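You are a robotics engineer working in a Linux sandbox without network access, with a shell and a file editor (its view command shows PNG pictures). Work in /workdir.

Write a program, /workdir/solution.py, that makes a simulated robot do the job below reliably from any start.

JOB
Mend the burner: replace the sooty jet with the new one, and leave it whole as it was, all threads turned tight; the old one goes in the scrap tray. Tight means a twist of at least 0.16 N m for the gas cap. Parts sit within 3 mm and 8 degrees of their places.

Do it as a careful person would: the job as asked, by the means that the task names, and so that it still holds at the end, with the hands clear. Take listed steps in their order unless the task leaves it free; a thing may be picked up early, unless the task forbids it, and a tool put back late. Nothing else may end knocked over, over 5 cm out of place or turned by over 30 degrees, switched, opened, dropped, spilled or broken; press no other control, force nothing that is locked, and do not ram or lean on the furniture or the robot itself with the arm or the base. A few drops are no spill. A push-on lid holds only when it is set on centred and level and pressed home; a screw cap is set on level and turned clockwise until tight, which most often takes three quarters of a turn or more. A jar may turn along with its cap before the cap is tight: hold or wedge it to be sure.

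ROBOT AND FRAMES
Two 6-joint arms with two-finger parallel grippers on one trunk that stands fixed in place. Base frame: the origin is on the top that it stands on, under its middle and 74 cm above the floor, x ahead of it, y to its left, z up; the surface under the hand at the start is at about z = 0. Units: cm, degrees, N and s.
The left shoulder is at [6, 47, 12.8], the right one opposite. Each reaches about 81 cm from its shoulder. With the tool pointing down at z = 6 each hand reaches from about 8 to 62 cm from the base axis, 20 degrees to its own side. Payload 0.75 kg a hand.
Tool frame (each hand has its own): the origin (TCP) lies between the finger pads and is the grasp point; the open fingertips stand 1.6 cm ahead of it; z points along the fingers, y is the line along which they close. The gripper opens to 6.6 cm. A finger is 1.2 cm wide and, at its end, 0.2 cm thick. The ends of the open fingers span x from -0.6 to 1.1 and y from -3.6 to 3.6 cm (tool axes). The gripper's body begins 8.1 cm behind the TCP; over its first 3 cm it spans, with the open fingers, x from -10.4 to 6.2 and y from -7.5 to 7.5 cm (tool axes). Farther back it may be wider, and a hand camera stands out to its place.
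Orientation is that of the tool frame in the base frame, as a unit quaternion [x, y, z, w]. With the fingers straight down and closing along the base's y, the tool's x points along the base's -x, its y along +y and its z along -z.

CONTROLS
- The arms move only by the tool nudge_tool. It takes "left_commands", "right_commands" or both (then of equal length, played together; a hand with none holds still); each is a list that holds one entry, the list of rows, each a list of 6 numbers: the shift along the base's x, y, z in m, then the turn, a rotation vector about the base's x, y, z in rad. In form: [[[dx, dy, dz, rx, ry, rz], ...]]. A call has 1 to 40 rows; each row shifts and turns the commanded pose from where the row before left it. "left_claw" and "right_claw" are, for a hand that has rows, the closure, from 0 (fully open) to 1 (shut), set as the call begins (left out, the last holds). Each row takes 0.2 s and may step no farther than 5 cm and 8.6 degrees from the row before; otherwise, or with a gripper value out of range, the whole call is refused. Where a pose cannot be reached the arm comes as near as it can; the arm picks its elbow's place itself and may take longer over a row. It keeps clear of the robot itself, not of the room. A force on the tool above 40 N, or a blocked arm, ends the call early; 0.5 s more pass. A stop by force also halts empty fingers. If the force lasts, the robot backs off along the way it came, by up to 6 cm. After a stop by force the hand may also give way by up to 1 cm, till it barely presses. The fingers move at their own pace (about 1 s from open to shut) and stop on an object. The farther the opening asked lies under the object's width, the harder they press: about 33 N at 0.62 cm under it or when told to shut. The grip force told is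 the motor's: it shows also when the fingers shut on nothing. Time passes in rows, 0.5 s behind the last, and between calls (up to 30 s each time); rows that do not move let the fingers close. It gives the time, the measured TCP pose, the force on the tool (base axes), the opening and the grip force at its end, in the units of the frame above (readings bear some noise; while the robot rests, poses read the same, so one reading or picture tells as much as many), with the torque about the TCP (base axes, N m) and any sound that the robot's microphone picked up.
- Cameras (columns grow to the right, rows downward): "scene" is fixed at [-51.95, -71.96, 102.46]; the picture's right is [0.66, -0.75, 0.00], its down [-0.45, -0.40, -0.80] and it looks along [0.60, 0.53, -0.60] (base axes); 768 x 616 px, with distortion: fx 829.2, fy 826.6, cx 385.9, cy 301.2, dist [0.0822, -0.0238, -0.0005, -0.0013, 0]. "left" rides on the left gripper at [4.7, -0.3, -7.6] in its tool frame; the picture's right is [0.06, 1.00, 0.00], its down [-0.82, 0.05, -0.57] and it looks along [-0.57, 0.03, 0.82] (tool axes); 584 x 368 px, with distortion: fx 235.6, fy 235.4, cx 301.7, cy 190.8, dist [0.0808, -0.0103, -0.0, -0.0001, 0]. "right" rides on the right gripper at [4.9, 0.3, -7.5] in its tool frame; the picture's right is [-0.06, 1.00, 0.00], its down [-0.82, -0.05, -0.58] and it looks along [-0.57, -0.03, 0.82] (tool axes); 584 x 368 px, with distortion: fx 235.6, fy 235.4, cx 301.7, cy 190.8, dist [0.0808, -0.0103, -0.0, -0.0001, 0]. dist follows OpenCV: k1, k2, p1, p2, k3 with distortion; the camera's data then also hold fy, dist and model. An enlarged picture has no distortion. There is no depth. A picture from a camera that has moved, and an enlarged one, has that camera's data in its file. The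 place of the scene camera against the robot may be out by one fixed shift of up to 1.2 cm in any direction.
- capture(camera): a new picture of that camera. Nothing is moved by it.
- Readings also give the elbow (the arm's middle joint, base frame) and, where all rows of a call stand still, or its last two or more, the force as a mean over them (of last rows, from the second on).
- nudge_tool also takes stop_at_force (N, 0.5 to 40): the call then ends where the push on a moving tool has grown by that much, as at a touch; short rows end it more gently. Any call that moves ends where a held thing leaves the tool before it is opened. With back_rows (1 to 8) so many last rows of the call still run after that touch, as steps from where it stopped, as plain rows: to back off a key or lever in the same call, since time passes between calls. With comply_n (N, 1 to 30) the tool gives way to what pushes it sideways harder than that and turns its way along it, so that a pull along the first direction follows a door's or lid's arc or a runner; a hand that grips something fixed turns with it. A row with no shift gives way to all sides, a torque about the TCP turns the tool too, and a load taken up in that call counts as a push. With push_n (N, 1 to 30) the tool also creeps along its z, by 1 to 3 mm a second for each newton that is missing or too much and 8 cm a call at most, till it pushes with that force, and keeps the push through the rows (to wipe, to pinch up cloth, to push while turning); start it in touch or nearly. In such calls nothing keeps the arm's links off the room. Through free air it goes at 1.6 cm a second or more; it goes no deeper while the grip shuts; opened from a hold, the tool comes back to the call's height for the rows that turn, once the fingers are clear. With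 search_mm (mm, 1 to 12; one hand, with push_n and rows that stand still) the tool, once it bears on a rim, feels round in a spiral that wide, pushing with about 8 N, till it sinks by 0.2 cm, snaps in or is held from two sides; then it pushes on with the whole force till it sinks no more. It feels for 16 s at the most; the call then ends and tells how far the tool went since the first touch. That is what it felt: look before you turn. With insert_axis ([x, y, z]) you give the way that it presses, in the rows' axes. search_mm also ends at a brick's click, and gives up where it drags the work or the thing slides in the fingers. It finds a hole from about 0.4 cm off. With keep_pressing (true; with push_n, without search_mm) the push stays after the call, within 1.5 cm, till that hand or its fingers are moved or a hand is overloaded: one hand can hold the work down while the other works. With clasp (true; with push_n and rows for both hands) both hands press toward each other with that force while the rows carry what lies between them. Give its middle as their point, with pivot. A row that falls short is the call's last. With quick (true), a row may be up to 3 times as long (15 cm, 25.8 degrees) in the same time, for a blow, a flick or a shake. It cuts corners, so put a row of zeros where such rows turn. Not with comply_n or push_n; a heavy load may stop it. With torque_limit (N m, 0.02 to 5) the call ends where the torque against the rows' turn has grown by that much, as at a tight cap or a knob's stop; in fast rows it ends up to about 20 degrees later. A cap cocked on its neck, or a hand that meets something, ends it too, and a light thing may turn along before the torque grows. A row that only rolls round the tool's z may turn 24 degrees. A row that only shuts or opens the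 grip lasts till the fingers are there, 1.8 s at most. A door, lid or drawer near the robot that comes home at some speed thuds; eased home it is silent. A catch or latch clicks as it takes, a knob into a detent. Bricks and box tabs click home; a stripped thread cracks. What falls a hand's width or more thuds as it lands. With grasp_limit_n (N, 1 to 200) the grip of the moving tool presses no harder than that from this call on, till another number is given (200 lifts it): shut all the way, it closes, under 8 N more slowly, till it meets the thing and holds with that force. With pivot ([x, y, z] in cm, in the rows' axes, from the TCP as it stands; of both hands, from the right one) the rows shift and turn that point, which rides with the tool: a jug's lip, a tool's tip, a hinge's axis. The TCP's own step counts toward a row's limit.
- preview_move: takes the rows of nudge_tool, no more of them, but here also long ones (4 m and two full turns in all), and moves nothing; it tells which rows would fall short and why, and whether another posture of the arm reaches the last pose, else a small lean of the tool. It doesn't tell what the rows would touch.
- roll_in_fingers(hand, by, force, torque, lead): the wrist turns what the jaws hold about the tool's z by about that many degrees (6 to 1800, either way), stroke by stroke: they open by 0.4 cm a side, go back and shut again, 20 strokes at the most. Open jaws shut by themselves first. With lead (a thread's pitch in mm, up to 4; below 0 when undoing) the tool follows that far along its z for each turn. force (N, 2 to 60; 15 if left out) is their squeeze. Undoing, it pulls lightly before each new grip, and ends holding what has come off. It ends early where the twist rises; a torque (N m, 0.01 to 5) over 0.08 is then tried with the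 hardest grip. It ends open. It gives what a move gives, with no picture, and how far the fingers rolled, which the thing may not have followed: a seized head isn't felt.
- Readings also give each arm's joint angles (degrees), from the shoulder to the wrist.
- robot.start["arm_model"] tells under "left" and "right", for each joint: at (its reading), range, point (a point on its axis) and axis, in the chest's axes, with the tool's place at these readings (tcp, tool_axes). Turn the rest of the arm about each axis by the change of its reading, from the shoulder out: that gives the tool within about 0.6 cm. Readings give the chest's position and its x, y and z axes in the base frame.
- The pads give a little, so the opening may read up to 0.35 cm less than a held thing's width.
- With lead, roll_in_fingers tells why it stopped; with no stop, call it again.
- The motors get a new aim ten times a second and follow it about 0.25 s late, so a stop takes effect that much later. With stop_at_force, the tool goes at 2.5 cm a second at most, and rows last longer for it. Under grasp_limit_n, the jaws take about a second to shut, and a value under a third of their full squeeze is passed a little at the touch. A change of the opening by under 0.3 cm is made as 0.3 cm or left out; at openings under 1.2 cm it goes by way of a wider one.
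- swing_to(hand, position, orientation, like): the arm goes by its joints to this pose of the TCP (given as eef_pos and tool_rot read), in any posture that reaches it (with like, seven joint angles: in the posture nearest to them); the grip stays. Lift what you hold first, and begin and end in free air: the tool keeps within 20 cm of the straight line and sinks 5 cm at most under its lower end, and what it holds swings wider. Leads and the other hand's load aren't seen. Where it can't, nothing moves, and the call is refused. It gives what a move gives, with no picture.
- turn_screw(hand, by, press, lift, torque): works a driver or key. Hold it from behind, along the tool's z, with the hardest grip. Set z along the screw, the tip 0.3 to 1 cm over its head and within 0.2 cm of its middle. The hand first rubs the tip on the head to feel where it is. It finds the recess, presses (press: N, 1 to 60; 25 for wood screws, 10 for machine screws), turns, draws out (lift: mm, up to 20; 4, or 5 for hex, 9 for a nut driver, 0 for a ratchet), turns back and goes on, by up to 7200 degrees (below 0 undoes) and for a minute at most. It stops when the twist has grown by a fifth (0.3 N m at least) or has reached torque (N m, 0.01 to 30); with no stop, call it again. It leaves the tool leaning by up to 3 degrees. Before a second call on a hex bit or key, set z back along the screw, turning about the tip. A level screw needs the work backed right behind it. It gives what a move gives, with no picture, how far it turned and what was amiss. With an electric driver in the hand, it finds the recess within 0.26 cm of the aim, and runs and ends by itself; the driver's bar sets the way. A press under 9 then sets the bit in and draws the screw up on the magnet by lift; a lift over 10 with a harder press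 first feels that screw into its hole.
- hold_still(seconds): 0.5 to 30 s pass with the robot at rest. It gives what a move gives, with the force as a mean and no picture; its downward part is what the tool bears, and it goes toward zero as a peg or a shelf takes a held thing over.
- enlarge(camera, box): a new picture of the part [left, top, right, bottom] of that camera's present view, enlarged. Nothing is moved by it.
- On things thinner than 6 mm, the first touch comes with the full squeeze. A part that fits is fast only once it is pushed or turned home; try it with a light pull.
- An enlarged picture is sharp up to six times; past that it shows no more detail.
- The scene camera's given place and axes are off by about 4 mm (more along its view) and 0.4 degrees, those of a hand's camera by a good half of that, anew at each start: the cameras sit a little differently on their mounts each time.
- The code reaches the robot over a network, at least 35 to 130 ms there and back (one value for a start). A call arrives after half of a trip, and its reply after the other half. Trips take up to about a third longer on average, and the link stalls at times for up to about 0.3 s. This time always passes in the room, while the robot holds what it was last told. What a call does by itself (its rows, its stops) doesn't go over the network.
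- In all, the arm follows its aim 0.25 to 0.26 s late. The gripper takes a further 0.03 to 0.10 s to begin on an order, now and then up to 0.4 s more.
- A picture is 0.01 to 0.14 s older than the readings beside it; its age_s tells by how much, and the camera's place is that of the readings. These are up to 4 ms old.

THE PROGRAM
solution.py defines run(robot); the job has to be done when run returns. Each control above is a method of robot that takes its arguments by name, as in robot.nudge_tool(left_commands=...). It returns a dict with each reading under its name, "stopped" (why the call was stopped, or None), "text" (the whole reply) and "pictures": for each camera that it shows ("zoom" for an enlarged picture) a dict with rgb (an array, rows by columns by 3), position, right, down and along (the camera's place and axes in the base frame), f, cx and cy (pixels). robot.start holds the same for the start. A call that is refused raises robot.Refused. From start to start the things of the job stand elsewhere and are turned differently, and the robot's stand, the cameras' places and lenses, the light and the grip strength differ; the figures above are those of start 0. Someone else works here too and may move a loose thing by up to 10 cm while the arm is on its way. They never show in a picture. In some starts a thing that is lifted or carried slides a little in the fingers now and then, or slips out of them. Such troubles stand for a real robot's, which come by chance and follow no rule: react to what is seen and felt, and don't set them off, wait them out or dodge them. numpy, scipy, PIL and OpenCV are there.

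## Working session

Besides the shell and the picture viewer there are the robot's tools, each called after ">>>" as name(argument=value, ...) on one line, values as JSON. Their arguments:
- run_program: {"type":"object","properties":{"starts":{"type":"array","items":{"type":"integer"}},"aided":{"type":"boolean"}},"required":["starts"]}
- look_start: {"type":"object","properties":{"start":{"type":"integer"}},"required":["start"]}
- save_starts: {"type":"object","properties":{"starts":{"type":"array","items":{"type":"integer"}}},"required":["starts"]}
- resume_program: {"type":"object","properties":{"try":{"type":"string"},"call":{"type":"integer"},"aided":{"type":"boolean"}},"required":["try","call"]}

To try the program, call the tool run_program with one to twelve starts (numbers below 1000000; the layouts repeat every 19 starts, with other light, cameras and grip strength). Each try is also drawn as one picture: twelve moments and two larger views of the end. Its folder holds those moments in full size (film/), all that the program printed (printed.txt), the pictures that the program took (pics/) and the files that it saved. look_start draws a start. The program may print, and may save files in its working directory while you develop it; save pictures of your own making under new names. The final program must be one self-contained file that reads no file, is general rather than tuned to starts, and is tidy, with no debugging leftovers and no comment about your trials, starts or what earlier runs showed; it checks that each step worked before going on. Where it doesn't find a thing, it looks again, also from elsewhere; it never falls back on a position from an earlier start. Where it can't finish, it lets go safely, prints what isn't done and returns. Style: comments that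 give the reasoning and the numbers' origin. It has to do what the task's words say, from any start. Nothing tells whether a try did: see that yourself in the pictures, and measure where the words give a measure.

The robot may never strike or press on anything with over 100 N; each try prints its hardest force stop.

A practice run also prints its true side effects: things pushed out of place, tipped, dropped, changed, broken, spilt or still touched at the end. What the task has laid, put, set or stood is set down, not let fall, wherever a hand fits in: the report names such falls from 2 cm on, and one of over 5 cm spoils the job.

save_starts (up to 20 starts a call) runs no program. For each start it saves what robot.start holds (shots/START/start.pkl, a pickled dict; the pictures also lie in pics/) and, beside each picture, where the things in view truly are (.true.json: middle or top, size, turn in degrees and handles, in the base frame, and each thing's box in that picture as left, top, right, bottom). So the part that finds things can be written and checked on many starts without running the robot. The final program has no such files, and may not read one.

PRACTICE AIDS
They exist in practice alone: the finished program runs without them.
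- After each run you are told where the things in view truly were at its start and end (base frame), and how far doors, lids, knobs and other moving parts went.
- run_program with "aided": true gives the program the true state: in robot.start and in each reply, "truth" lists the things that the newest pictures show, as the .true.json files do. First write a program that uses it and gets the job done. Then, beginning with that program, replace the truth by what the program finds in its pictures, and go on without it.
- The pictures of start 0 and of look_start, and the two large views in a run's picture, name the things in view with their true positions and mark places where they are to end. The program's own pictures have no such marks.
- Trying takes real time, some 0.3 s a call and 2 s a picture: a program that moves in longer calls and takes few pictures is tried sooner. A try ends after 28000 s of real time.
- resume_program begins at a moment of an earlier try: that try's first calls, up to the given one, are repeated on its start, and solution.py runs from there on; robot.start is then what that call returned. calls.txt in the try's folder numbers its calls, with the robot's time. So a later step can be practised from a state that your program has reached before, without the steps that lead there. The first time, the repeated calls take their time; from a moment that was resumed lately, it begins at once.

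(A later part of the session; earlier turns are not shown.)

```bash
cd /workdir; ls runs/016_start4 | head -30; cut -c1-200 runs/016_start4/log.txt | head -230
```

```text
calls.txt
film
film.png
fit001a_BURNER.jpg
fit002a_BURNER.jpg
fit003a_BURNER.jpg
fit004a_BURNER.jpg
fit005a_BURNER.jpg
fit006a_fingers.jpg
fit007a_whole.jpg
fit008a_whole.jpg
fit009a_whole.jpg
fit010a_whole.jpg
fit011a_fingers.jpg
fit012a_whole.jpg
fit013a_whole.jpg
fit014a_whole.jpg
fit015a_whole.jpg
fit016a_RACK.jpg
fit017a_NEW_JET.jpg
fit018a_TRAY.jpg
fit019a_BURNER.jpg
fit020a_CAP.jpg
fit021a_BURNER.jpg
fit022a_CAP.jpg
fit023a_CAP.jpg
fit024a_CAP.jpg
fit025a_BURNER.jpg
fit026a_OLD_JET.jpg
fit027a_FILTER.jpg
   0.0 #0 > park left
   1.2 #1     nudge l 3  F [ 9.  1. 11.] Tz -0.05 op 6.6 
   1.2 #1   travel miss [ 0.01 -0.06 -0.01 -0.11  0.    0.23]
   1.2 #1 > park right
   3.0 #2     nudge r 6  F [10.  1. 10.] Tz 0.0 op 6.6 
   3.0 #2   travel miss [ 0.1   0.01 -0.01  0.11  0.11  0.11]
   3.0 #3 > seek burner
   6.1 #5     nudge l 11  F [ 6. -6.  9.] Tz -0.01 op 6.6 
   6.1 #5   travel miss [-0.09  0.12  0.03 -0.34 -0.1  -0.22]
   6.1 #7   fit1 BURNER sup 0.26 at [19.96 24.06  6.25] moved [-1.64 -1.54 -1.75] rot [-0.3  0.9  3.2] z [0.02 0.01 1.  ] 0.1s
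   6.1 #7   fit2 BURNER sup 0.30 at [22.74 23.82  3.97] moved [ 1.14 -1.78 -4.03] rot [ 9.3 -1.2 77.6] z [ 0.08 -0.13  0.99] 0.8s
   6.1 #8   fit3 BURNER sup 0.27 at [19.98 24.17  6.57] moved [-2.02  1.37 -1.43] rot [-0.7  0.8  3.1] z [0.01 0.01 1.  ] 0.2s
   6.1 #8   fit4 BURNER sup 0.30 at [22.73 23.82  3.92] moved [ 0.73  1.02 -4.08] rot [ 9.1 -1.3 77.7] z [ 0.08 -0.13  0.99] 0.7s
   6.1 #8 > park left
  11.0 #9     nudge l 11  F [-7. -1. -8.] Tz -0.04 op 6.6 
  11.0 #9   travel miss [ 0.01  0.06 -0.05  0.34  0.11  0.34]
  14.1 #10     nudge r 13  F [-4. -6. -5.] Tz -0.04 op 6.6 
  14.1 #10   travel miss [-0.13  0.06  0.1   0.36 -0.08 -0.15]
  14.1 #12   fit5 BURNER sup 0.72 at [ 21.76 -14.59   7.43] moved [-0.64  3.41 -0.57] rot [-2.   0.8  1.2] z [0.01 0.03 1.  ] 0.1s
  16.7 #13     nudge r 7  F [6. 8. 7.] Tz 0.07 op 6.6 
  16.7 #13   travel miss [ 0.14  0.06 -0.02 -0.08  0.02 -0.12]
  16.7 #14   fit6 fingers sup 1.00 at [ 20.06 -36.3   28.75] moved [ 0.03 -0.15 -0.25] rot [ 0.   0.1 -0.1] z [-0.09 -0.15 -0.98] 0.0s
  16.7 #14 > learn right
  19.6 #15     nudge r 11  F [ -5. -10.  -5.] Tz -0.06 op 6.6 
  19.6 #15   travel miss [-0.1  -0.09  0.03  0.06  0.1  -0.1 ]
  19.6 #16   fit7 whole sup 0.92 at [ 22.09 -14.37   8.69] moved [0.32 0.19 0.26] rot [-0.2 -0.4 -0.2] z [0.01 0.04 1.  ] 0.1s
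  23.7 #17     nudge r 16  F [ 2. 14.  6.] Tz -0.04 op 6.6 
  23.7 #17   travel miss [ 0.01 -0.03 -0.12 -0.24 -0.08  0.24]
  23.7 #18   fit8 whole sup 0.96 at [ 22.09 -12.84   8.79] moved [-0.21  0.25 -0.21] rot [-0.3  0.5  0.1] z [0.01 0.   1.  ] 0.1s
  30.6 #19     nudge r 30  F [12. -1. -2.] Tz 0.44 op 6.6 
  30.6 #19   travel miss [-0.05  0.05  0.04 -0.29  0.16  0.27]
  30.6 #20   fit9 whole sup 0.80 at [ 22.61 -13.11   9.01] moved [0.01 0.1  0.01] rot [0.1 0.7 0.8] z [ 0.01 -0.    1.  ] 0.3s
  35.8 #21     nudge r 21  F [-0. -9. -4.] Tz -0.14 op 6.6 
  35.8 #21   travel miss [-0.1  -0.06 -0.08  0.28  0.05 -0.06]
  35.8 #22   fit10 whole sup 0.95 at [ 22.6  -13.22   8.99] moved [-0.   -0.07 -0.01] rot [-0.1  0.  -0.1] z [0. 0. 1.] 0.1s
  39.4 #23     nudge r 13  F [ -7. -10. -12.] Tz -0.07 op 6.6 
  39.4 #23   travel miss [-0.07 -0.08  0.05  0.07  0.09 -0.11]
  39.4 #24 > park right
  42.4 #25     nudge r 11  F [11.  2. 10.] Tz -0.05 op 6.6 
  42.4 #25   travel miss [-0.08  0.14 -0.1   0.04  0.01 -0.23]
  45.8 #26     nudge l 14  F [-4.  9. -7.] Tz -0.02 op 6.6 
  45.8 #26   travel miss [ 0.11 -0.16 -0.03  0.09  0.29  0.05]
  45.8 #27   fit11 fingers sup 0.99 at [20.99 16.09 27.83] moved [0.01 0.28 0.3 ] rot [ 0.   0.1 -0.1] z [ 0.01 -0.09 -1.  ] 0.0s
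  45.8 #27 > learn left
  49.9 #28     nudge l 17  F [-7. 19. -8.] Tz -0.12 op 6.6 
  49.9 #28   travel miss [ 0.07  0.14 -0.11  0.25  0.18 -0.06]
  49.9 #29   fit12 whole sup 0.92 at [ 21.98 -11.75   8.17] moved [-0.64  1.4  -0.83] rot [2.6 2.1 2.1] z [ 0.04 -0.05  1.  ] 0.1s
  53.8 #30     nudge l 13  F [  4. -12.  -0.] Tz 0.01 op 6.6 
  53.8 #30   travel miss [ 0.07 -0.    0.12 -0.2  -0.26  0.11]
  53.8 #31   fit13 whole sup 0.93 at [ 22.49 -13.07   9.04] moved [-0.11  0.03  0.04] rot [-0.4 -0.1 -0.2] z [-0.    0.01  1.  ] 0.1s
  57.8 #32     nudge l 14  F [  7. -11.  -4.] Tz -0.24 op 6.6 
  57.8 #32   travel miss [ 0.1  -0.03  0.22 -0.21  0.04  0.08]
  57.8 #33   fit14 whole sup 0.79 at [ 22.6  -13.14   9.11] moved [ 0.01 -0.06  0.11] rot [-0.  -0.2 -0. ] z [-0.  0.  1.] 0.3s
  62.3 #34     nudge l 15  F [-8.  8. -1.] Tz 0.41 op 6.6 
  62.3 #34   travel miss [-0.07 -0.01 -0.11  0.02  0.3   0.21]
  62.3 #35   fit15 whole sup 0.90 at [ 22.58 -13.06   8.97] moved [ 0.02  0.01 -0.03] rot [-0.1 -0.1 -0. ] z [-0.  0.  1.] 0.2s
  67.1 #36     nudge l 17  F [-1. -1. -8.] Tz -0.03 op 6.6 
  67.1 #36   travel miss [-0.19  0.16  0.05  0.08  0.06  0.26]
  67.1 #37 > seek rack
  67.1 #38 > park left
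  70.9 #39     nudge l 11  F [10. -1.  9.] Tz 0.05 op 6.6 
  70.9 #39   travel miss [ 0.01  0.21  0.    0.24 -0.31 -0.19]
  72.7 #40     nudge r 6  F [-6.  2. -5.] Tz 0.02 op 6.6 
  72.7 #40   travel miss [-0.1   0.07  0.13 -0.2  -0.2   0.23]
  72.7 #42   fit16 RACK sup 0.97 at [ 22.62 -45.88   4.3 ] moved [ 0.22 -3.08 -0.08] rot [0.1 0.  0.1] z [ 0. -0.  1.] 0.1s
  72.7 #42 > seek new jet
  75.2 #44     nudge r 7  F [13.  2.  6.] Tz 0.04 op 6.6 
  75.2 #44   travel miss [ 0.06  0.11 -0.11  0.1   0.19  0.04]
  75.2 #46   fit17 NEW_JET sup 0.94 at [ 28.48 -34.07   0.62] moved [ 0.48 -1.27 -0.  ] rot [  0.6  -0.4 101.6] z [-0.2   0.97  0.16] 0.3s
  75.2 #46 > seek scrap tray
  75.2 #47 > park right
  78.0 #48     nudge r 6  F [ 2.  1. -5.] Tz 0.01 op 6.6 
  78.0 #48   travel miss [-0.09 -0.08 -0.18 -0.1   0.12  0.08]
  79.9 #49     nudge l 7  F [-12.   2.  -9.] Tz 0.15 op 6.6 
  79.9 #49   travel miss [ 0.14 -0.15  0.04 -0.09 -0.07  0.01]
  79.9 #51   fit18 TRAY sup 0.67 at [22.66 22.34  1.29] moved [ 0.26 -0.46 -0.21] rot [-0.   0.   0.7] z [0. 0. 1.] 0.2s
  79.9 #51 SNAP survey
  79.9 #51 burner [ 22.55 -13.07   8.  ] 0.1 0.0
  79.9 #51 rack [ 22.62 -45.88   4.3 ] 0.1 -86.1
  79.9 #51 scrap tray [22.66 22.34  1.29] 0.7 35.1
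  79.9 #51 leaflet [ 58.57 -22.83  13.  ] 7.5 0.0
  79.9 #51 gas cap [ 22.55 -13.07  15.78] 0.1 0.0
  79.9 #51 new jet [ 28.48 -34.07   0.62] -168.4 101.6
  79.9 #51 > unscrew
  79.9 #51 > over_cap
  79.9 #51 > park left
  82.5 #52     nudge l 7  F [11. -1.  9.] Tz -0.01 op 6.6 
  82.5 #52   travel miss [-0.08 -0.08  0.18 -0.36  0.03 -0.18]
  86.3 #53     nudge r 16  F [ -6. -12.  -8.] Tz 0.05 op 6.6 
  86.3 #53   travel miss [-0.03 -0.    0.1  -0.12 -0.27  0.06]
  87.2 #54     nudge r 2 {'right_claw': 0.0} F [ -4. -12.  -6.] Tz 0.05 op 6.6 
  87.2 #55   fit19 BURNER sup 0.91 at [ 22.61 -13.02  13.96] moved [0.06 0.05 0.08] rot [0.1 0.  0.1] z [ 0. -0.  1.] 0.2s
  87.2 #56   fit20 CAP sup 0.98 at [ 22.56 -13.06  15.82] moved [0.01 0.   0.04] rot [ 0.   0.  -1.2] z [ 0. -0.  1.] 0.1s
  90.5 #57     nudge r 11  F [1. 2. 7.] Tz -0.05 op 6.6 
  94.3 #58     nudge r 16  F [1. 2. 6.] Tz 0.0 op 6.6 
  98.1 #59     nudge r 16  F [0. 2. 5.] Tz -0.01 op 6.6 
  98.1 #59   home_in 0.08 [0.1  0.01 0.08] [ 0.03 -0.09 -0.07] [-0.07 -0.    0.04] rot [-0.2  0.1 -0.2]
  99.7 #60     nudge r 2 {'right_claw': 1.0} F [-3. -2.  4.] Tz 0.02 op 3.11 
 103.4 #61     nudge r 16  F [-4. -5.  1.] Tz -0.1 op 3.11 
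 105.0 #62     nudge r 2 {'right_claw': 0.21} F [ 1. -0.  1.] Tz 0.0 op 5.2 
 108.8 #63     nudge r 16  F [ -6. -11.  -4.] Tz 0.02 op 5.2 
 110.2 #64     nudge r 2 {'right_claw': 1.0} F [ -4. -10.   0.] Tz -0.04 op 3.15 
 113.9 #65     nudge r 16  F [-0.  5.  8.] Tz -0.02 op 3.13 
 116.0 #66     nudge r 2 {'right_claw': 0.21} F [ 1.  0. -0.] Tz 0.0 op 5.24 
 119.7 #67     nudge r 16  F [1. 3. 4.] Tz 0.06 op 5.24 
 121.1 #68     nudge r 2 {'right_claw': 1.0} F [-2. -5. -0.] Tz -0.01 op 3.04 
 124.8 #69     nudge r 16  F [-2. -0.  1.] Tz -0.05 op 3.04 
 126.2 #70     nudge r 2 {'right_claw': 0.21} F [1. 4. 4.] Tz -0.04 op 5.25 
 130.0 #71     nudge r 16  F [-4. -4. -2.] Tz 0.07 op 5.25 
 131.3 #72     nudge r 2 {'right_claw': 1.0} F [-1. -3.  1.] Tz -0.01 op 3.13 
 135.1 #73     nudge r 16  F [-2.  1.  2.] Tz -0.03 op 3.13 
 136.3 #74     nudge r 2 {'right_claw': 0.21} F [0. 4. 3.] Tz -0.02 op 5.22 
 140.1 #75     nudge r 16  F [-2. -1.  1.] Tz 0.03 op 5.22 
 141.4 #76     nudge r 2 {'right_claw': 1.0} F [-3. -6. -1.] Tz -0.04 op 3.13 
 145.2 #77     nudge r 16  F [-3. -3. -3.] Tz 0.0 op 3.13 
 147.2 #78     nudge r 2 {'right_claw': 0.21} F [-0.  0.  0.] Tz 0.0 op 5.22 
 149.4 #79     nudge r 8  F [ 0.  1. -8.] Tz -0.03 op 5.22 
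 149.4 #79   glide miss [ 0.14 -0.01 -0.09 -0.39  0.17 -0.32]
 149.4 #79 > pick gas cap
 149.4 #79   grasp right slant -0 spread 1.80 lean 0 side 0 [64.  5. 95. -0. 82.  4.] 
 158.3 #80     nudge r 26  F [ 6. 15.  4.] Tz 0.06 op 5.22 
 158.3 #80   travel miss [-0.08 -0.02 -0.07 -0.24 -0.17 -0.13]
 159.3 #81     nudge r 2 {'right_claw': 0.24} F [ 8. 14.  3.] Tz 0.04 op 4.91 
 159.3 #82   fit21 BURNER sup 0.96 at [ 22.53 -13.06  13.92] moved [-0.02  0.01  0.04] rot [-0.   0.1  0. ] z [0. 0. 1.] 0.1s
 159.3 #83   fit22 CAP sup 0.99 at [ 22.58 -13.09  16.37] moved [ 0.01 -0.02  0.02] rot [0.1 0.  0.1] z [ 0. -0.  1.] 0.1s
 162.7 #84     nudge r 12  F [0. 1. 7.] Tz -0.02 op 4.91 
 162.7 #84   home_in 0.12 [-0.04 -0.01  0.15] rot [ 0.1 -0.3  0.1]
 164.1 #85     nudge r 2 {'right_claw': 1.0} F [0. 3. 9.] Tz 0.0 op 3.11 
 166.3 #86     nudge r 8  F [-2. -2. -9.] Tz -0.04 op 3.11 
 166.3 #86   glide miss [ 0.08 -0.02 -0.07 -0.32  0.11  0.12]
 168.9 #87     nudge r 10  F [  1.   1. -10.] Tz -0.02 op 3.11 
 168.9 #87   glide miss [ 0.13  0.07 -0.34 -0.37  0.21  0.16]
 168.9 #87 > put right
 173.2 #88     nudge r 18  F [1. 1. 5.] Tz 0.04 op 3.11 
 173.2 #88   travel miss [-0.2   0.02 -0.08  0.04  0.25 -0.17]
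 173.2 #89   fit23 CAP sup 0.99 at [ 39.89 -41.97   5.56] moved [ 0.09 -0.01  0.09] rot [-0.1 -0.4  1.6] z [0. 0. 1.] 0.1s
 176.0 #90     nudge r 9  F [1. 2. 5.] Tz -0.1 op 3.11 
 176.0 #90   home_in 0.3 [-0.06 -0.02 -0.01] rot [-0.1  0.3 -0. ]
 177.3 #91     nudge r 4  F [4. 2. 8.] Tz 0.04 op 3.11 
 177.3 #91   glide miss [-0.01 -0.06  0.02  0.05 -0.13 -0.02]
 179.4 #92     nudge r 2 {'right_claw': 0.24} F [-3. -0. -1.] Tz 0.01 op 5.02 
 181.5 #93     nudge r 8  F [ -0.  -0. -10.] Tz 0.03 op 5.02 
 181.5 #93   glide miss [ 0.07 -0.11 -0.09 -0.04 -0.25 -0.11]
 181.5 #94   fit24 CAP sup 0.99 at [ 39.99 -42.04   3.07] moved [-0.    0.02  0.02] rot [ 0.4  0.2 -1.7] z [ 0.   -0.01  1.  ] 0.1s
 181.5 #94 SNAP capoff
 181.5 #94 > pick gas filter
 181.5 #94   grasp right slant -0 spread 1.80 lean 0 side 0 [64.  5. 95. -0. 82.  3.] 
 187.0 #95     nudge r 16  F [ -5. -12.  -6.] Tz -0.01 op 5.02 
 187.0 #95   travel miss [ 0.22 -0.03 -0.06  0.3   0.03 -0.04]
 188.1 #96     nudge r 2 {'right_claw': 0.49} F [ -5. -11.  -7.] Tz -0.04 op 3.42 
 188.1 #97   fit25 BURNER sup 0.96 at [ 22.53 -13.06  13.93] moved [-0.03  0.    0.05] rot [0.  0.1 0.1] z [ 0. -0.  1.] 0.2s
 188.1 #98   fit26 OLD_JET sup 1.00 at [ 22.54 -13.08  12.81] moved [-0.01 -0.01  0.03] rot [-0.2  0.1  0.1] z [0. 0. 1.] 0.1s
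 188.1 #99   fit27 FILTER sup 0.99 at [ 22.54 -13.07  15.68] moved [-0.01 -0.   -0.02] rot [0.1 0.3 0.3] z [ 0.01 -0.    1.  ] 0.1s
 191.8 #100     nudge r 12  F [-1.  1.  6.] Tz -0.01 op 3.42 
 191.8 #100   home_in 0.12 [0.11 0.05 0.14] rot [ 0.3 -0.2 -0.2]
 193.2 #101     nudge r 2 {'right_claw': 1.0} F [-2. -3.  4.] Tz 0.01 op 1.41 
 195.4 #102     nudge r 8  F [ 2.  4. -5.] Tz 0.0 op 1.41 
 195.4 #102   glide miss [ 0.07 -0.04 -0.27 -0.49 -0.13  0.01]
 197.2 #103     nudge r 6  F [ 0.  1. -9.] Tz 0.01 op 1.41 
 197.2 #103   glide miss [ 0.08 -0.06 -0.23 -0.49 -0.13  0.03]
 197.2 #103 > put right
 201.8 #104     nudge r 19  F [12. -1. -2.] Tz 0.01 op 1.41 
 201.8 #104   travel miss [-0.07 -0.13 -0.15 -0.06  0.16 -0.11]
 201.8 #105   fit28 RACK sup 0.98 at [ 22.56 -45.8    4.24] moved [-0.06  0.08 -0.06] rot [ 0.1  0.  -0.1] z [ 0. -0.  1.] 0.1s
 201.8 #106   fit29 FILTER sup 0.89 at [ 22.71 -51.08   7.99] moved [ 0.08 -0.02  0.11] rot [0.8 0.9 2.2] z [ 0.02 -0.01  1.  ] 0.1s
 201.8 #106 > insert right
 204.6 #107     nudge r 9  F [-1.  2.  8.] Tz -0.11 op 1.41 
 207.2 #108     nudge r 10  F [-2. -1.  8.] Tz -0.04 op 1.41 
 209.8 #109     nudge r 10  F [-2. -2.  8.] Tz -0.02 op 1.41 
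 209.8 #109   home_in 0.08 [-0.04 -0.08 -0.  ] [-0.12 -0.01  0.03] [-0.01  0.04 -0.02] rot [-0.   0.   0.2]
 211.3 #110     nudge r 5  F [-4.  0. 15.] Tz -0.06 op 1.41 
 211.3 #110   glide miss [ 0.07  0.03  0.13 -0.06 -0.08  0.23]
 213.3 #111     nudge r 2 {'right_claw': 0.49} F [-2. -2. -0.] Tz 0.01 op 3.42 
 215.3 #112     nudge r 7  F [  4.  -1. -10.] Tz 0.05 op 3.42 
 215.3 #112   glide miss [-0.08 -0.03 -0.04 -0.23  0.29  0.39]
 215.3 #113   fit30 RACK sup 0.97 at [ 22.63 -45.9    4.29] moved [ 0.01 -0.02 -0.01] rot [ 0.1 -0.  -0. ] z [ 0. -0.  1.] 0.1s
 215.3 #114   fit31 FILTER sup 0.93 at [ 22.75 -50.84   4.76] moved [0.12 0.06 0.06] rot [ 0.1 -0.2 -0.2] z [-0. -0.  1.] 0.1s
 215.3 #114 SNAP filterout
 215.3 #114 > pick sooty jet
 215.3 #114   grasp left slant -70 spread 1.80 lean 70 side -0 [-59.  37.  76. -80.  59. -79.] 
 215.3 #114 > park right
 218.8 #115     nudge r 9  F [ -8.   0. -11.] Tz -0.04 op 3.42 
 218.8 #115   travel miss [ 0.08  0.19 -0.08  0.18 -0.02  0.25]
 223.6 #116     nudge l 21  F [-8. 14.  0.] Tz -0.36 op 6.6 
 223.6 #116   travel miss [ 0.05 -0.1  -0.16  0.05  0.29  0.07]
 225.0 #117     nudge l 2 {'left_claw': 0.48} F [-0.  4.  2.] Tz -0.31 op 3.4 
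 225.0 #118   fit32 BURNER sup 0.89 at [ 22.58 -13.03  13.8 ] moved [ 0.03  0.04 -0.08] rot [ 0.1 -0.1  0. ] z [-0. -0.  1.] 0.2s
 225.0 #119   fit33 OLD_JET sup 1.00 at [ 22.58 -13.09  12.8 ] moved [ 0.04 -0.02 -0.01] rot [0.1 0.  0.1] z [0. 0. 1.] 0.1s
 228.1 #120     nudge l 10  F [-8. 16.  2.] Tz -0.33 op 3.4 
 232.1 #121     nudge l 17  F [-8. 15.  1.] Tz -0.36 op 3.4 
 235.9 #122     nudge l 16  F [-8. 16.  1.] Tz -0.36 op 3.4 
 235.9 #122   home_in 0.12 [ 0.    0.02 -0.2 ] [ 0.13 -0.04 -0.11] [ 0.01 -0.03  0.12] rot [0.1 0.  0.2]
 237.2 #123     nudge l 2 {'left_claw': 1.0} F [-9. 17.  2.] Tz 0.35 op 1.5 
 240.0 #124     nudge l 11  F [-0.  0. -9.] Tz 0.38 op 1.5 
 240.0 #124   glide miss [-0.03 -0.05 -0.27  0.3   0.04 -0.18]
 242.6 #125     nudge l 10  F [ 0. -0. -9.] Tz 0.34 op 1.5 
 242.6 #125   glide miss [-0.14 -0.07 -0.09 -0.1   0.21 -0.06]
 242.6 #125 > put left
 249.1 #126     nudge l 28  F [-0. -2.  4.] Tz 0.13 op 1.5 
 249.1 #126   travel miss [-0.14  0.1   0.02  0.19  0.08 -0.19]
 249.1 #127   fit34 TRAY sup 0.83 at [22.66 22.75  1.48] moved [-0.01  0.41  0.19] rot [ 0.2 -0.  -0.7] z [-0. -0.  1.] 0.2s
 249.1 #128   fit35 OLD_JET sup 1.00 at [22.45 22.43  3.7 ] moved [0.01 0.03 0.05] rot [-0.5  0.4  0. ] z [-0.01  0.99  0.14] 0.1s
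 251.8 #129     nudge l 8  F [ 2. -1.  6.] Tz -0.08 op 1.5 
 251.8 #129   home_in 0.3 [-0.04 -0.01 -0.01] rot [-0.1  0.  -0.1]
 253.2 #130     nudge l 4  F [ 1. -1.  6.] Tz -0.12 op 1.5 
 253.2 #130   glide miss [-0.07  0.    0.06 -0.12  0.   -0.28]
 254.5 #131     nudge l 2 {'left_claw': 0.48} F [0. 1. 6.] Tz 0.01 op 3.4 
 256.5 #132     nudge l 7  F [ -0.  -1. -10.] Tz 0.04 op 3.4 
 256.5 #132   glide miss [-0.07  0.06  0.01 -0.01 -0.06  0.19]
 256.5 #133   fit36 OLD_JET sup 1.00 at [22.93 22.69  1.05] moved [ 0.35 -0.06 -0.01] rot [ 0.2  0.  -4.3] z [0.08 0.98 0.15] 0.1s
 256.5 #133 SNAP oldout
 256.5 #133 > pick new jet
 256.5 #133   grasp right slant -80 spread 1.80 lean 1 side 0 [ 34.  -1. 136.  -1.  47. 113.] 
 256.5 #133 > park left
 260.8 #134     nudge l 15  F [ 0. -2. -8.] Tz -0.01 op 3.4 
 260.8 #134   travel miss [-0.12  0.09  0.23  0.22  0.16 -0.08]
 263.9 #135     nudge r 13  F [1. 1. 7.] Tz 0.07 op 3.42 
 263.9 #135   travel miss [ 0.   -0.02  0.11 -0.09  0.09  0.25]
 264.9 #136     nudge r 2 {'right_claw': 0.48} F [ 0. -0.  8.] Tz 0.07 op 3.42 
 264.9 #137   fit37 NEW_JET sup 0.97 at [ 28.45 -34.09   0.63] moved [-0.03 -0.01  0.01] rot [-0.3  0.5 -0. ] z [-0.2   0.97  0.16] 0.1s
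 267.7 #138     nudge r 10  F [1. 2. 7.] Tz -0.03 op 3.42 
 267.7 #138   home_in 0.12 [ 0.    0.03 -0.08] rot [ 0.4  0.1 -0.1]
 269.1 #139     nudge r 2 {'right_claw': 1.0} F [-4. -2.  5.] Tz 0.04 op 1.73 
 271.3 #140     nudge r 8  F [  2.  -1. -11.] Tz -0.06 op 1.73 
 271.3 #140   glide miss [ 0.03 -0.12 -0.18 -0.44  0.15 -0.3 ]
 272.9 #141     nudge r 5  F [  0.  -1. -11.] Tz 0.09 op 1.73 
 272.9 #141   glide miss [ 0.02 -0.06 -0.04 -0.5   0.07 -0.19]
 272.9 #141 > put right
 277.4 #142     nudge r 19  F [-11.  -7.  -1.] Tz -0.26 op 1.73 
 277.4 #142   travel miss [-0.01  0.07  0.02 -0.36 -0.23  0.16]
```

```bash
cd /workdir; cut -c1-220 runs/016_start4/log.txt | sed -n 231,400p | grep -v "travel miss"
```

```text
 277.4 #143   fit38 BURNER sup 0.89 at [ 22.74 -13.13  13.8 ] moved [ 0.19 -0.07 -0.08] rot [-0.  0. -0.] z [0. 0. 1.] 0.1s
 277.4 #144   fit39 NEW_JET sup 1.00 at [ 22.48 -13.01  18.99] moved [-0.03 -0.01 -0.02] rot [-0.5  0.4 -0.5] z [0.   0.01 1.  ] 0.1s
 277.4 #144 > insert right
 280.2 #145     nudge r 9  F [2. 1. 5.] Tz 0.2 op 1.73 
 283.2 #146     nudge r 12  F [2. 2. 5.] Tz 0.24 op 1.73 
 286.2 #147     nudge r 12  F [2. 1. 5.] Tz 0.22 op 1.73 
 289.2 #148     nudge r 12  F [0. 0. 6.] Tz 0.27 op 1.73 
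 289.2 #148   home_in 0.08 [-0.14 -0.05 -0.08] [ 0.13  0.06 -0.03] [ 0.15  0.01 -0.02] [ 0.01 -0.06  0.02] rot [0.2 0.  0.1]
 291.9 #149     nudge r 11  F [ 0. -1.  7.] Tz 0.14 op 1.73 
 291.9 #149   glide miss [-0.06  0.    0.09 -0.01  0.15 -0.01]
 293.9 #150     nudge r 2 {'right_claw': 0.48} F [-2. -2.  0.] Tz -0.14 op 3.43 
 295.9 #151     nudge r 7  F [-12.  -4.   2.] Tz -0.38 op 3.43 
 295.9 #151   glide miss [-0.14  0.07  0.01 -0.06 -0.    0.13]
 295.9 #152   fit40 BURNER sup 0.89 at [ 22.53 -13.    13.97] moved [-0.03  0.06  0.09] rot [ 0.1 -0.   0. ] z [-0. -0.  1.] 0.2s
 295.9 #153   fit41 NEW_JET sup 0.93 at [ 22.64 -13.1   12.8 ] moved [ 0.09 -0.04  0.02] rot [ 0.2  0.1 -0. ] z [ 0. -0.  1.] 0.1s
 295.9 #153 SNAP newin
 295.9 #153 > pick gas filter
 295.9 #153   grasp right slant -0 spread 1.80 lean 0 side 0 [-13. -26. 149.  -0.  59.  -2.] 
 300.8 #154     nudge r 15  F [11. -0.  2.] Tz -0.08 op 3.43 
 301.8 #155     nudge r 2 {'right_claw': 0.49} F [10. -1.  3.] Tz -0.08 op 3.43 
 301.8 #156   fit42 RACK sup 0.96 at [ 22.59 -45.8    4.24] moved [-0.03  0.08 -0.06] rot [ 0.1  0.  -0. ] z [ 0. -0.  1.] 0.1s
 301.8 #157   fit43 FILTER sup 0.94 at [ 22.76 -50.85   4.76] moved [ 0.01 -0.    0.  ] rot [ 0.1 -0.  -1.2] z [-0. -0.  1.] 0.1s
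 304.9 #158     nudge r 11  F [-1.  1.  8.] Tz -0.08 op 3.43 
 304.9 #158   home_in 0.12 [-0.01  0.01  0.07] rot [-0.1  0.  -0.2]
 306.3 #159     nudge r 2 {'right_claw': 1.0} F [-0.  1.  7.] Tz -0.1 op 1.43 
 308.3 #160     nudge r 7  F [  3.   1. -12.] Tz 0.0 op 1.43 
 308.3 #160   glide miss [ 0.02 -0.06 -0.04 -0.07  0.15  0.42]
 310.1 #161     nudge r 6  F [  4.  -1. -10.] Tz 0.03 op 1.43 
 310.1 #161   glide miss [ 0.07 -0.13 -0.11 -0.07  0.03  0.33]
 310.1 #161 > put right
 313.9 #162     nudge r 16  F [ -6. -13.  -6.] Tz 0.02 op 1.43 
 313.9 #163   fit44 BURNER sup 0.96 at [ 22.52 -13.09  13.91] moved [-0.03 -0.02  0.03] rot [-0.   0.2  0.1] z [0. 0. 1.] 0.2s
 313.9 #164   fit45 NEW_JET sup 0.99 at [ 22.58 -13.07  12.83] moved [-0.06  0.03  0.03] rot [ 0.2 -0.2 -0.1] z [-0.   -0.01  1.  ] 0.1s
 313.9 #165   fit46 FILTER sup 0.97 at [ 22.72 -13.11  18.84] moved [-0.01 -0.04  0.01] rot [-0.7  0.7 -3.2] z [0.01 0.   1.  ] 0.1s
 313.9 #165 > insert right
 317.2 #166     nudge r 10  F [0. 2. 6.] Tz -0.05 op 1.43 
 320.4 #167     nudge r 13  F [-0.  2.  7.] Tz -0.06 op 1.41 
 323.5 #168     nudge r 13  F [0. 2. 7.] Tz -0.06 op 1.41 
 323.5 #168   home_in 0.08 [-0.04 -0.08 -0.02] [ 0.06 -0.07  0.08] [ 0.05  0.04 -0.09] rot [-0.3  0.2  0.2]
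 325.1 #169     nudge r 5  F [ 0.  3. 13.] Tz -0.03 op 1.41 
 325.1 #169   glide miss [ 0.09  0.09  0.08 -0.17  0.14  0.24]
 327.3 #170     nudge r 2 {'right_claw': 0.49} F [ 1.  0. -0.] Tz 0.03 op 3.42 
 329.5 #171     nudge r 8  F [ 0.  1. -7.] Tz -0.01 op 3.42 
 329.5 #171   glide miss [ 0.12 -0.02 -0.06 -0.31 -0.07  0.27]
 329.5 #172   fit47 BURNER sup 0.97 at [ 22.55 -13.04  13.87] moved [ 0.    0.02 -0.01] rot [0. 0. 0.] z [ 0. -0.  1.] 0.2s
 329.5 #173   fit48 NEW_JET sup 0.99 at [ 22.58 -13.06  12.84] moved [-0.01  0.01  0.  ] rot [ 0.3  0.1 -0.3] z [ 0.   -0.01  1.  ] 0.1s
 329.5 #174   fit49 FILTER sup 0.87 at [ 22.58 -13.12  15.74] moved [ 0.   -0.03 -0.02] rot [-0.1  0.4 -2. ] z [ 0.01 -0.    1.  ] 0.1s
 329.5 #174 SNAP filterin
 329.5 #174 > pick gas cap
 329.5 #174   grasp right slant -0 spread 1.80 lean 0 side 0 [  8.   9. 118.  -0.  55.   7.] 
 335.3 #175     nudge r 18  F [2. 1. 6.] Tz 0.01 op 3.42 
 336.9 #176     nudge r 2 {'right_claw': 0.24} F [-7. -1. -2.] Tz 0.0 op 5.02 
 336.9 #177   fit50 CAP sup 0.99 at [ 40.   -42.06   3.09] moved [ 0.01 -0.02  0.02] rot [ 0.   0.1 -1.5] z [ 0.   -0.01  1.  ] 0.1s
 339.9 #178     nudge r 11  F [ 2. -1.  6.] Tz -0.11 op 5.02 
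 339.9 #178   home_in 0.12 [-0.06 -0.01  0.03] rot [-0.1 -0.1  0. ]
 341.3 #179     nudge r 2 {'right_claw': 1.0} F [-4.  0.  6.] Tz 0.03 op 3.11 
 343.7 #180     nudge r 9  F [  1.   1. -12.] Tz -0.03 op 3.11 
 343.7 #180   glide miss [-0.06 -0.05 -0.31 -0.15  0.31  0.39]
 345.2 #181     nudge r 5  F [  1.   2. -12.] Tz 0.0 op 3.11 
 345.2 #181   glide miss [-0.05 -0.14 -0.29 -0.15  0.31  0.4 ]
 345.2 #181 > put right
 348.9 #182     nudge r 15  F [ -5. -13.  -9.] Tz 0.02 op 3.11 
 348.9 #183   fit51 BURNER sup 0.96 at [ 22.51 -13.07  13.92] moved [-0.04 -0.    0.04] rot [-0.   0.1  0.1] z [0. 0. 1.] 0.2s
 348.9 #184   fit52 CAP sup 0.96 at [ 22.5  -13.11  22.25] moved [ 0.01 -0.   -0.03] rot [ 0.1 -0.2  2.1] z [-0.  0.  1.] 0.1s
 348.9 #184 > insert right
 352.1 #185     nudge r 10  F [ 6. 16.  4.] Tz -0.03 op 3.11 
 354.9 #186     nudge r 11  F [ 6. 15.  4.] Tz -0.04 op 3.11 
 357.7 #187     nudge r 11  F [ 6. 16.  4.] Tz -0.04 op 3.11 
 360.4 #188     nudge r 11  F [ 7. 15.  4.] Tz -0.06 op 3.11 
 363.2 #189     nudge r 11  F [ 6. 13.  4.] Tz -0.04 op 3.11 
 363.2 #189   home_in 0.08 [ 0.2  -0.04 -0.4 ] [-0.01  0.09 -0.45] [-0.    0.07 -0.48] [-0.04  0.08 -0.4 ] [ 0.05 -0.06 -0.23] rot [-0.6  0.2 -0.1]
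 366.2 #190     nudge r 12  F [ 3.  2. 21.] Tz -0.01 op 3.09 
 366.2 #190   glide miss [ 0.12 -0.07  0.66  0.41 -0.43 -0.14]
 371.1 #191     nudge r 2 {'push_n': 6, 'search_mm': 3, 'insert_axis': [0, 0, -1]} F [1. 0. 1.] Tz 0.01 op 3.04 STOP stopped in row 2 (right hand): it sank and bears again, or is held from two sides; the commanded pose i
left_eef_pos: [29.05, 47.2, 32.66]
left_tool_rot: [-0.029, 0.999, 0.007, -0.013]
left_contact_force: [0.3, -0.8, 0.4]
left_mean force: [0.47, 0.03, 0.08]
left_ft_torque: [-0.01, 0.04, -0.02]
left_opening: 3.4
left_finger_force: 0.1
left_joint angles: [0.1, -20.3, 0.0, 91.6, -0.8, 110.3, 3.2]
left_elbow: [1.19, 46.99, 42.97]
right_eef_pos: [22.38, -13.6, 16.79]
right_tool_rot: [-0.509, 0.861, -0.015, -0.006]
right_contact_force: [0.6, 0.5, 1.3]
right_mean force: [1.98, -0.24, 10.68]
right_ft_torque: [0.06, 0.23, 0.01]
right_opening: 3.04
right_finger_force: 32.6
right_joint angles: [64.5, 4.4, 0.0, 96.1, -1.0, 81.0, 3.4]
right_elbow: [9.6, -39.61, 42.31]
right joints allow a turn about the tool's z of: [170.0, -170.0]
the right tool went since the first touch: [-0.11, 0.11, -0.6]
chest position: [0.02, -0.0, 12.82]
chest axes: [[1.0, 0.0, 0.0], [0.0, 1.0, 0.0], [0.0, 0.0, 1.0]]
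stopped in row 2 (right hand): it sank and bears again, or is held from two sides; the commanded pose is now the measured one
 372.4 #192     hold_ r 0 {'seconds': 0.8} F [1. 0. 2.] Tz -0.01 op 3.04 
 373.6 #193     nudge r 2 {'right_claw': 0.24} F [ 1. -0.  0.] Tz 0.0 op 5.05 
 375.8 #194     nudge r 8  F [ 1.  2. -8.] Tz 0.03 op 5.05 
 375.8 #194   glide miss [-0.    0.12  0.6   0.96 -0.49  0.04]
 375.8 #195   fit53 BURNER sup 0.98 at [ 22.55 -13.06  13.89] moved [-0.    0.01  0.01] rot [0. 0. 0.] z [ 0. -0.  1.] 0.2s
 375.8 #196   fit54 CAP sup 1.00 at [ 22.54 -13.07  16.37] moved [-0.01 -0.    0.02] rot [ 0.1  0.  -0. ] z [ 0. -0.  1.] 0.1s
 375.8 #196 SNAP capon
```

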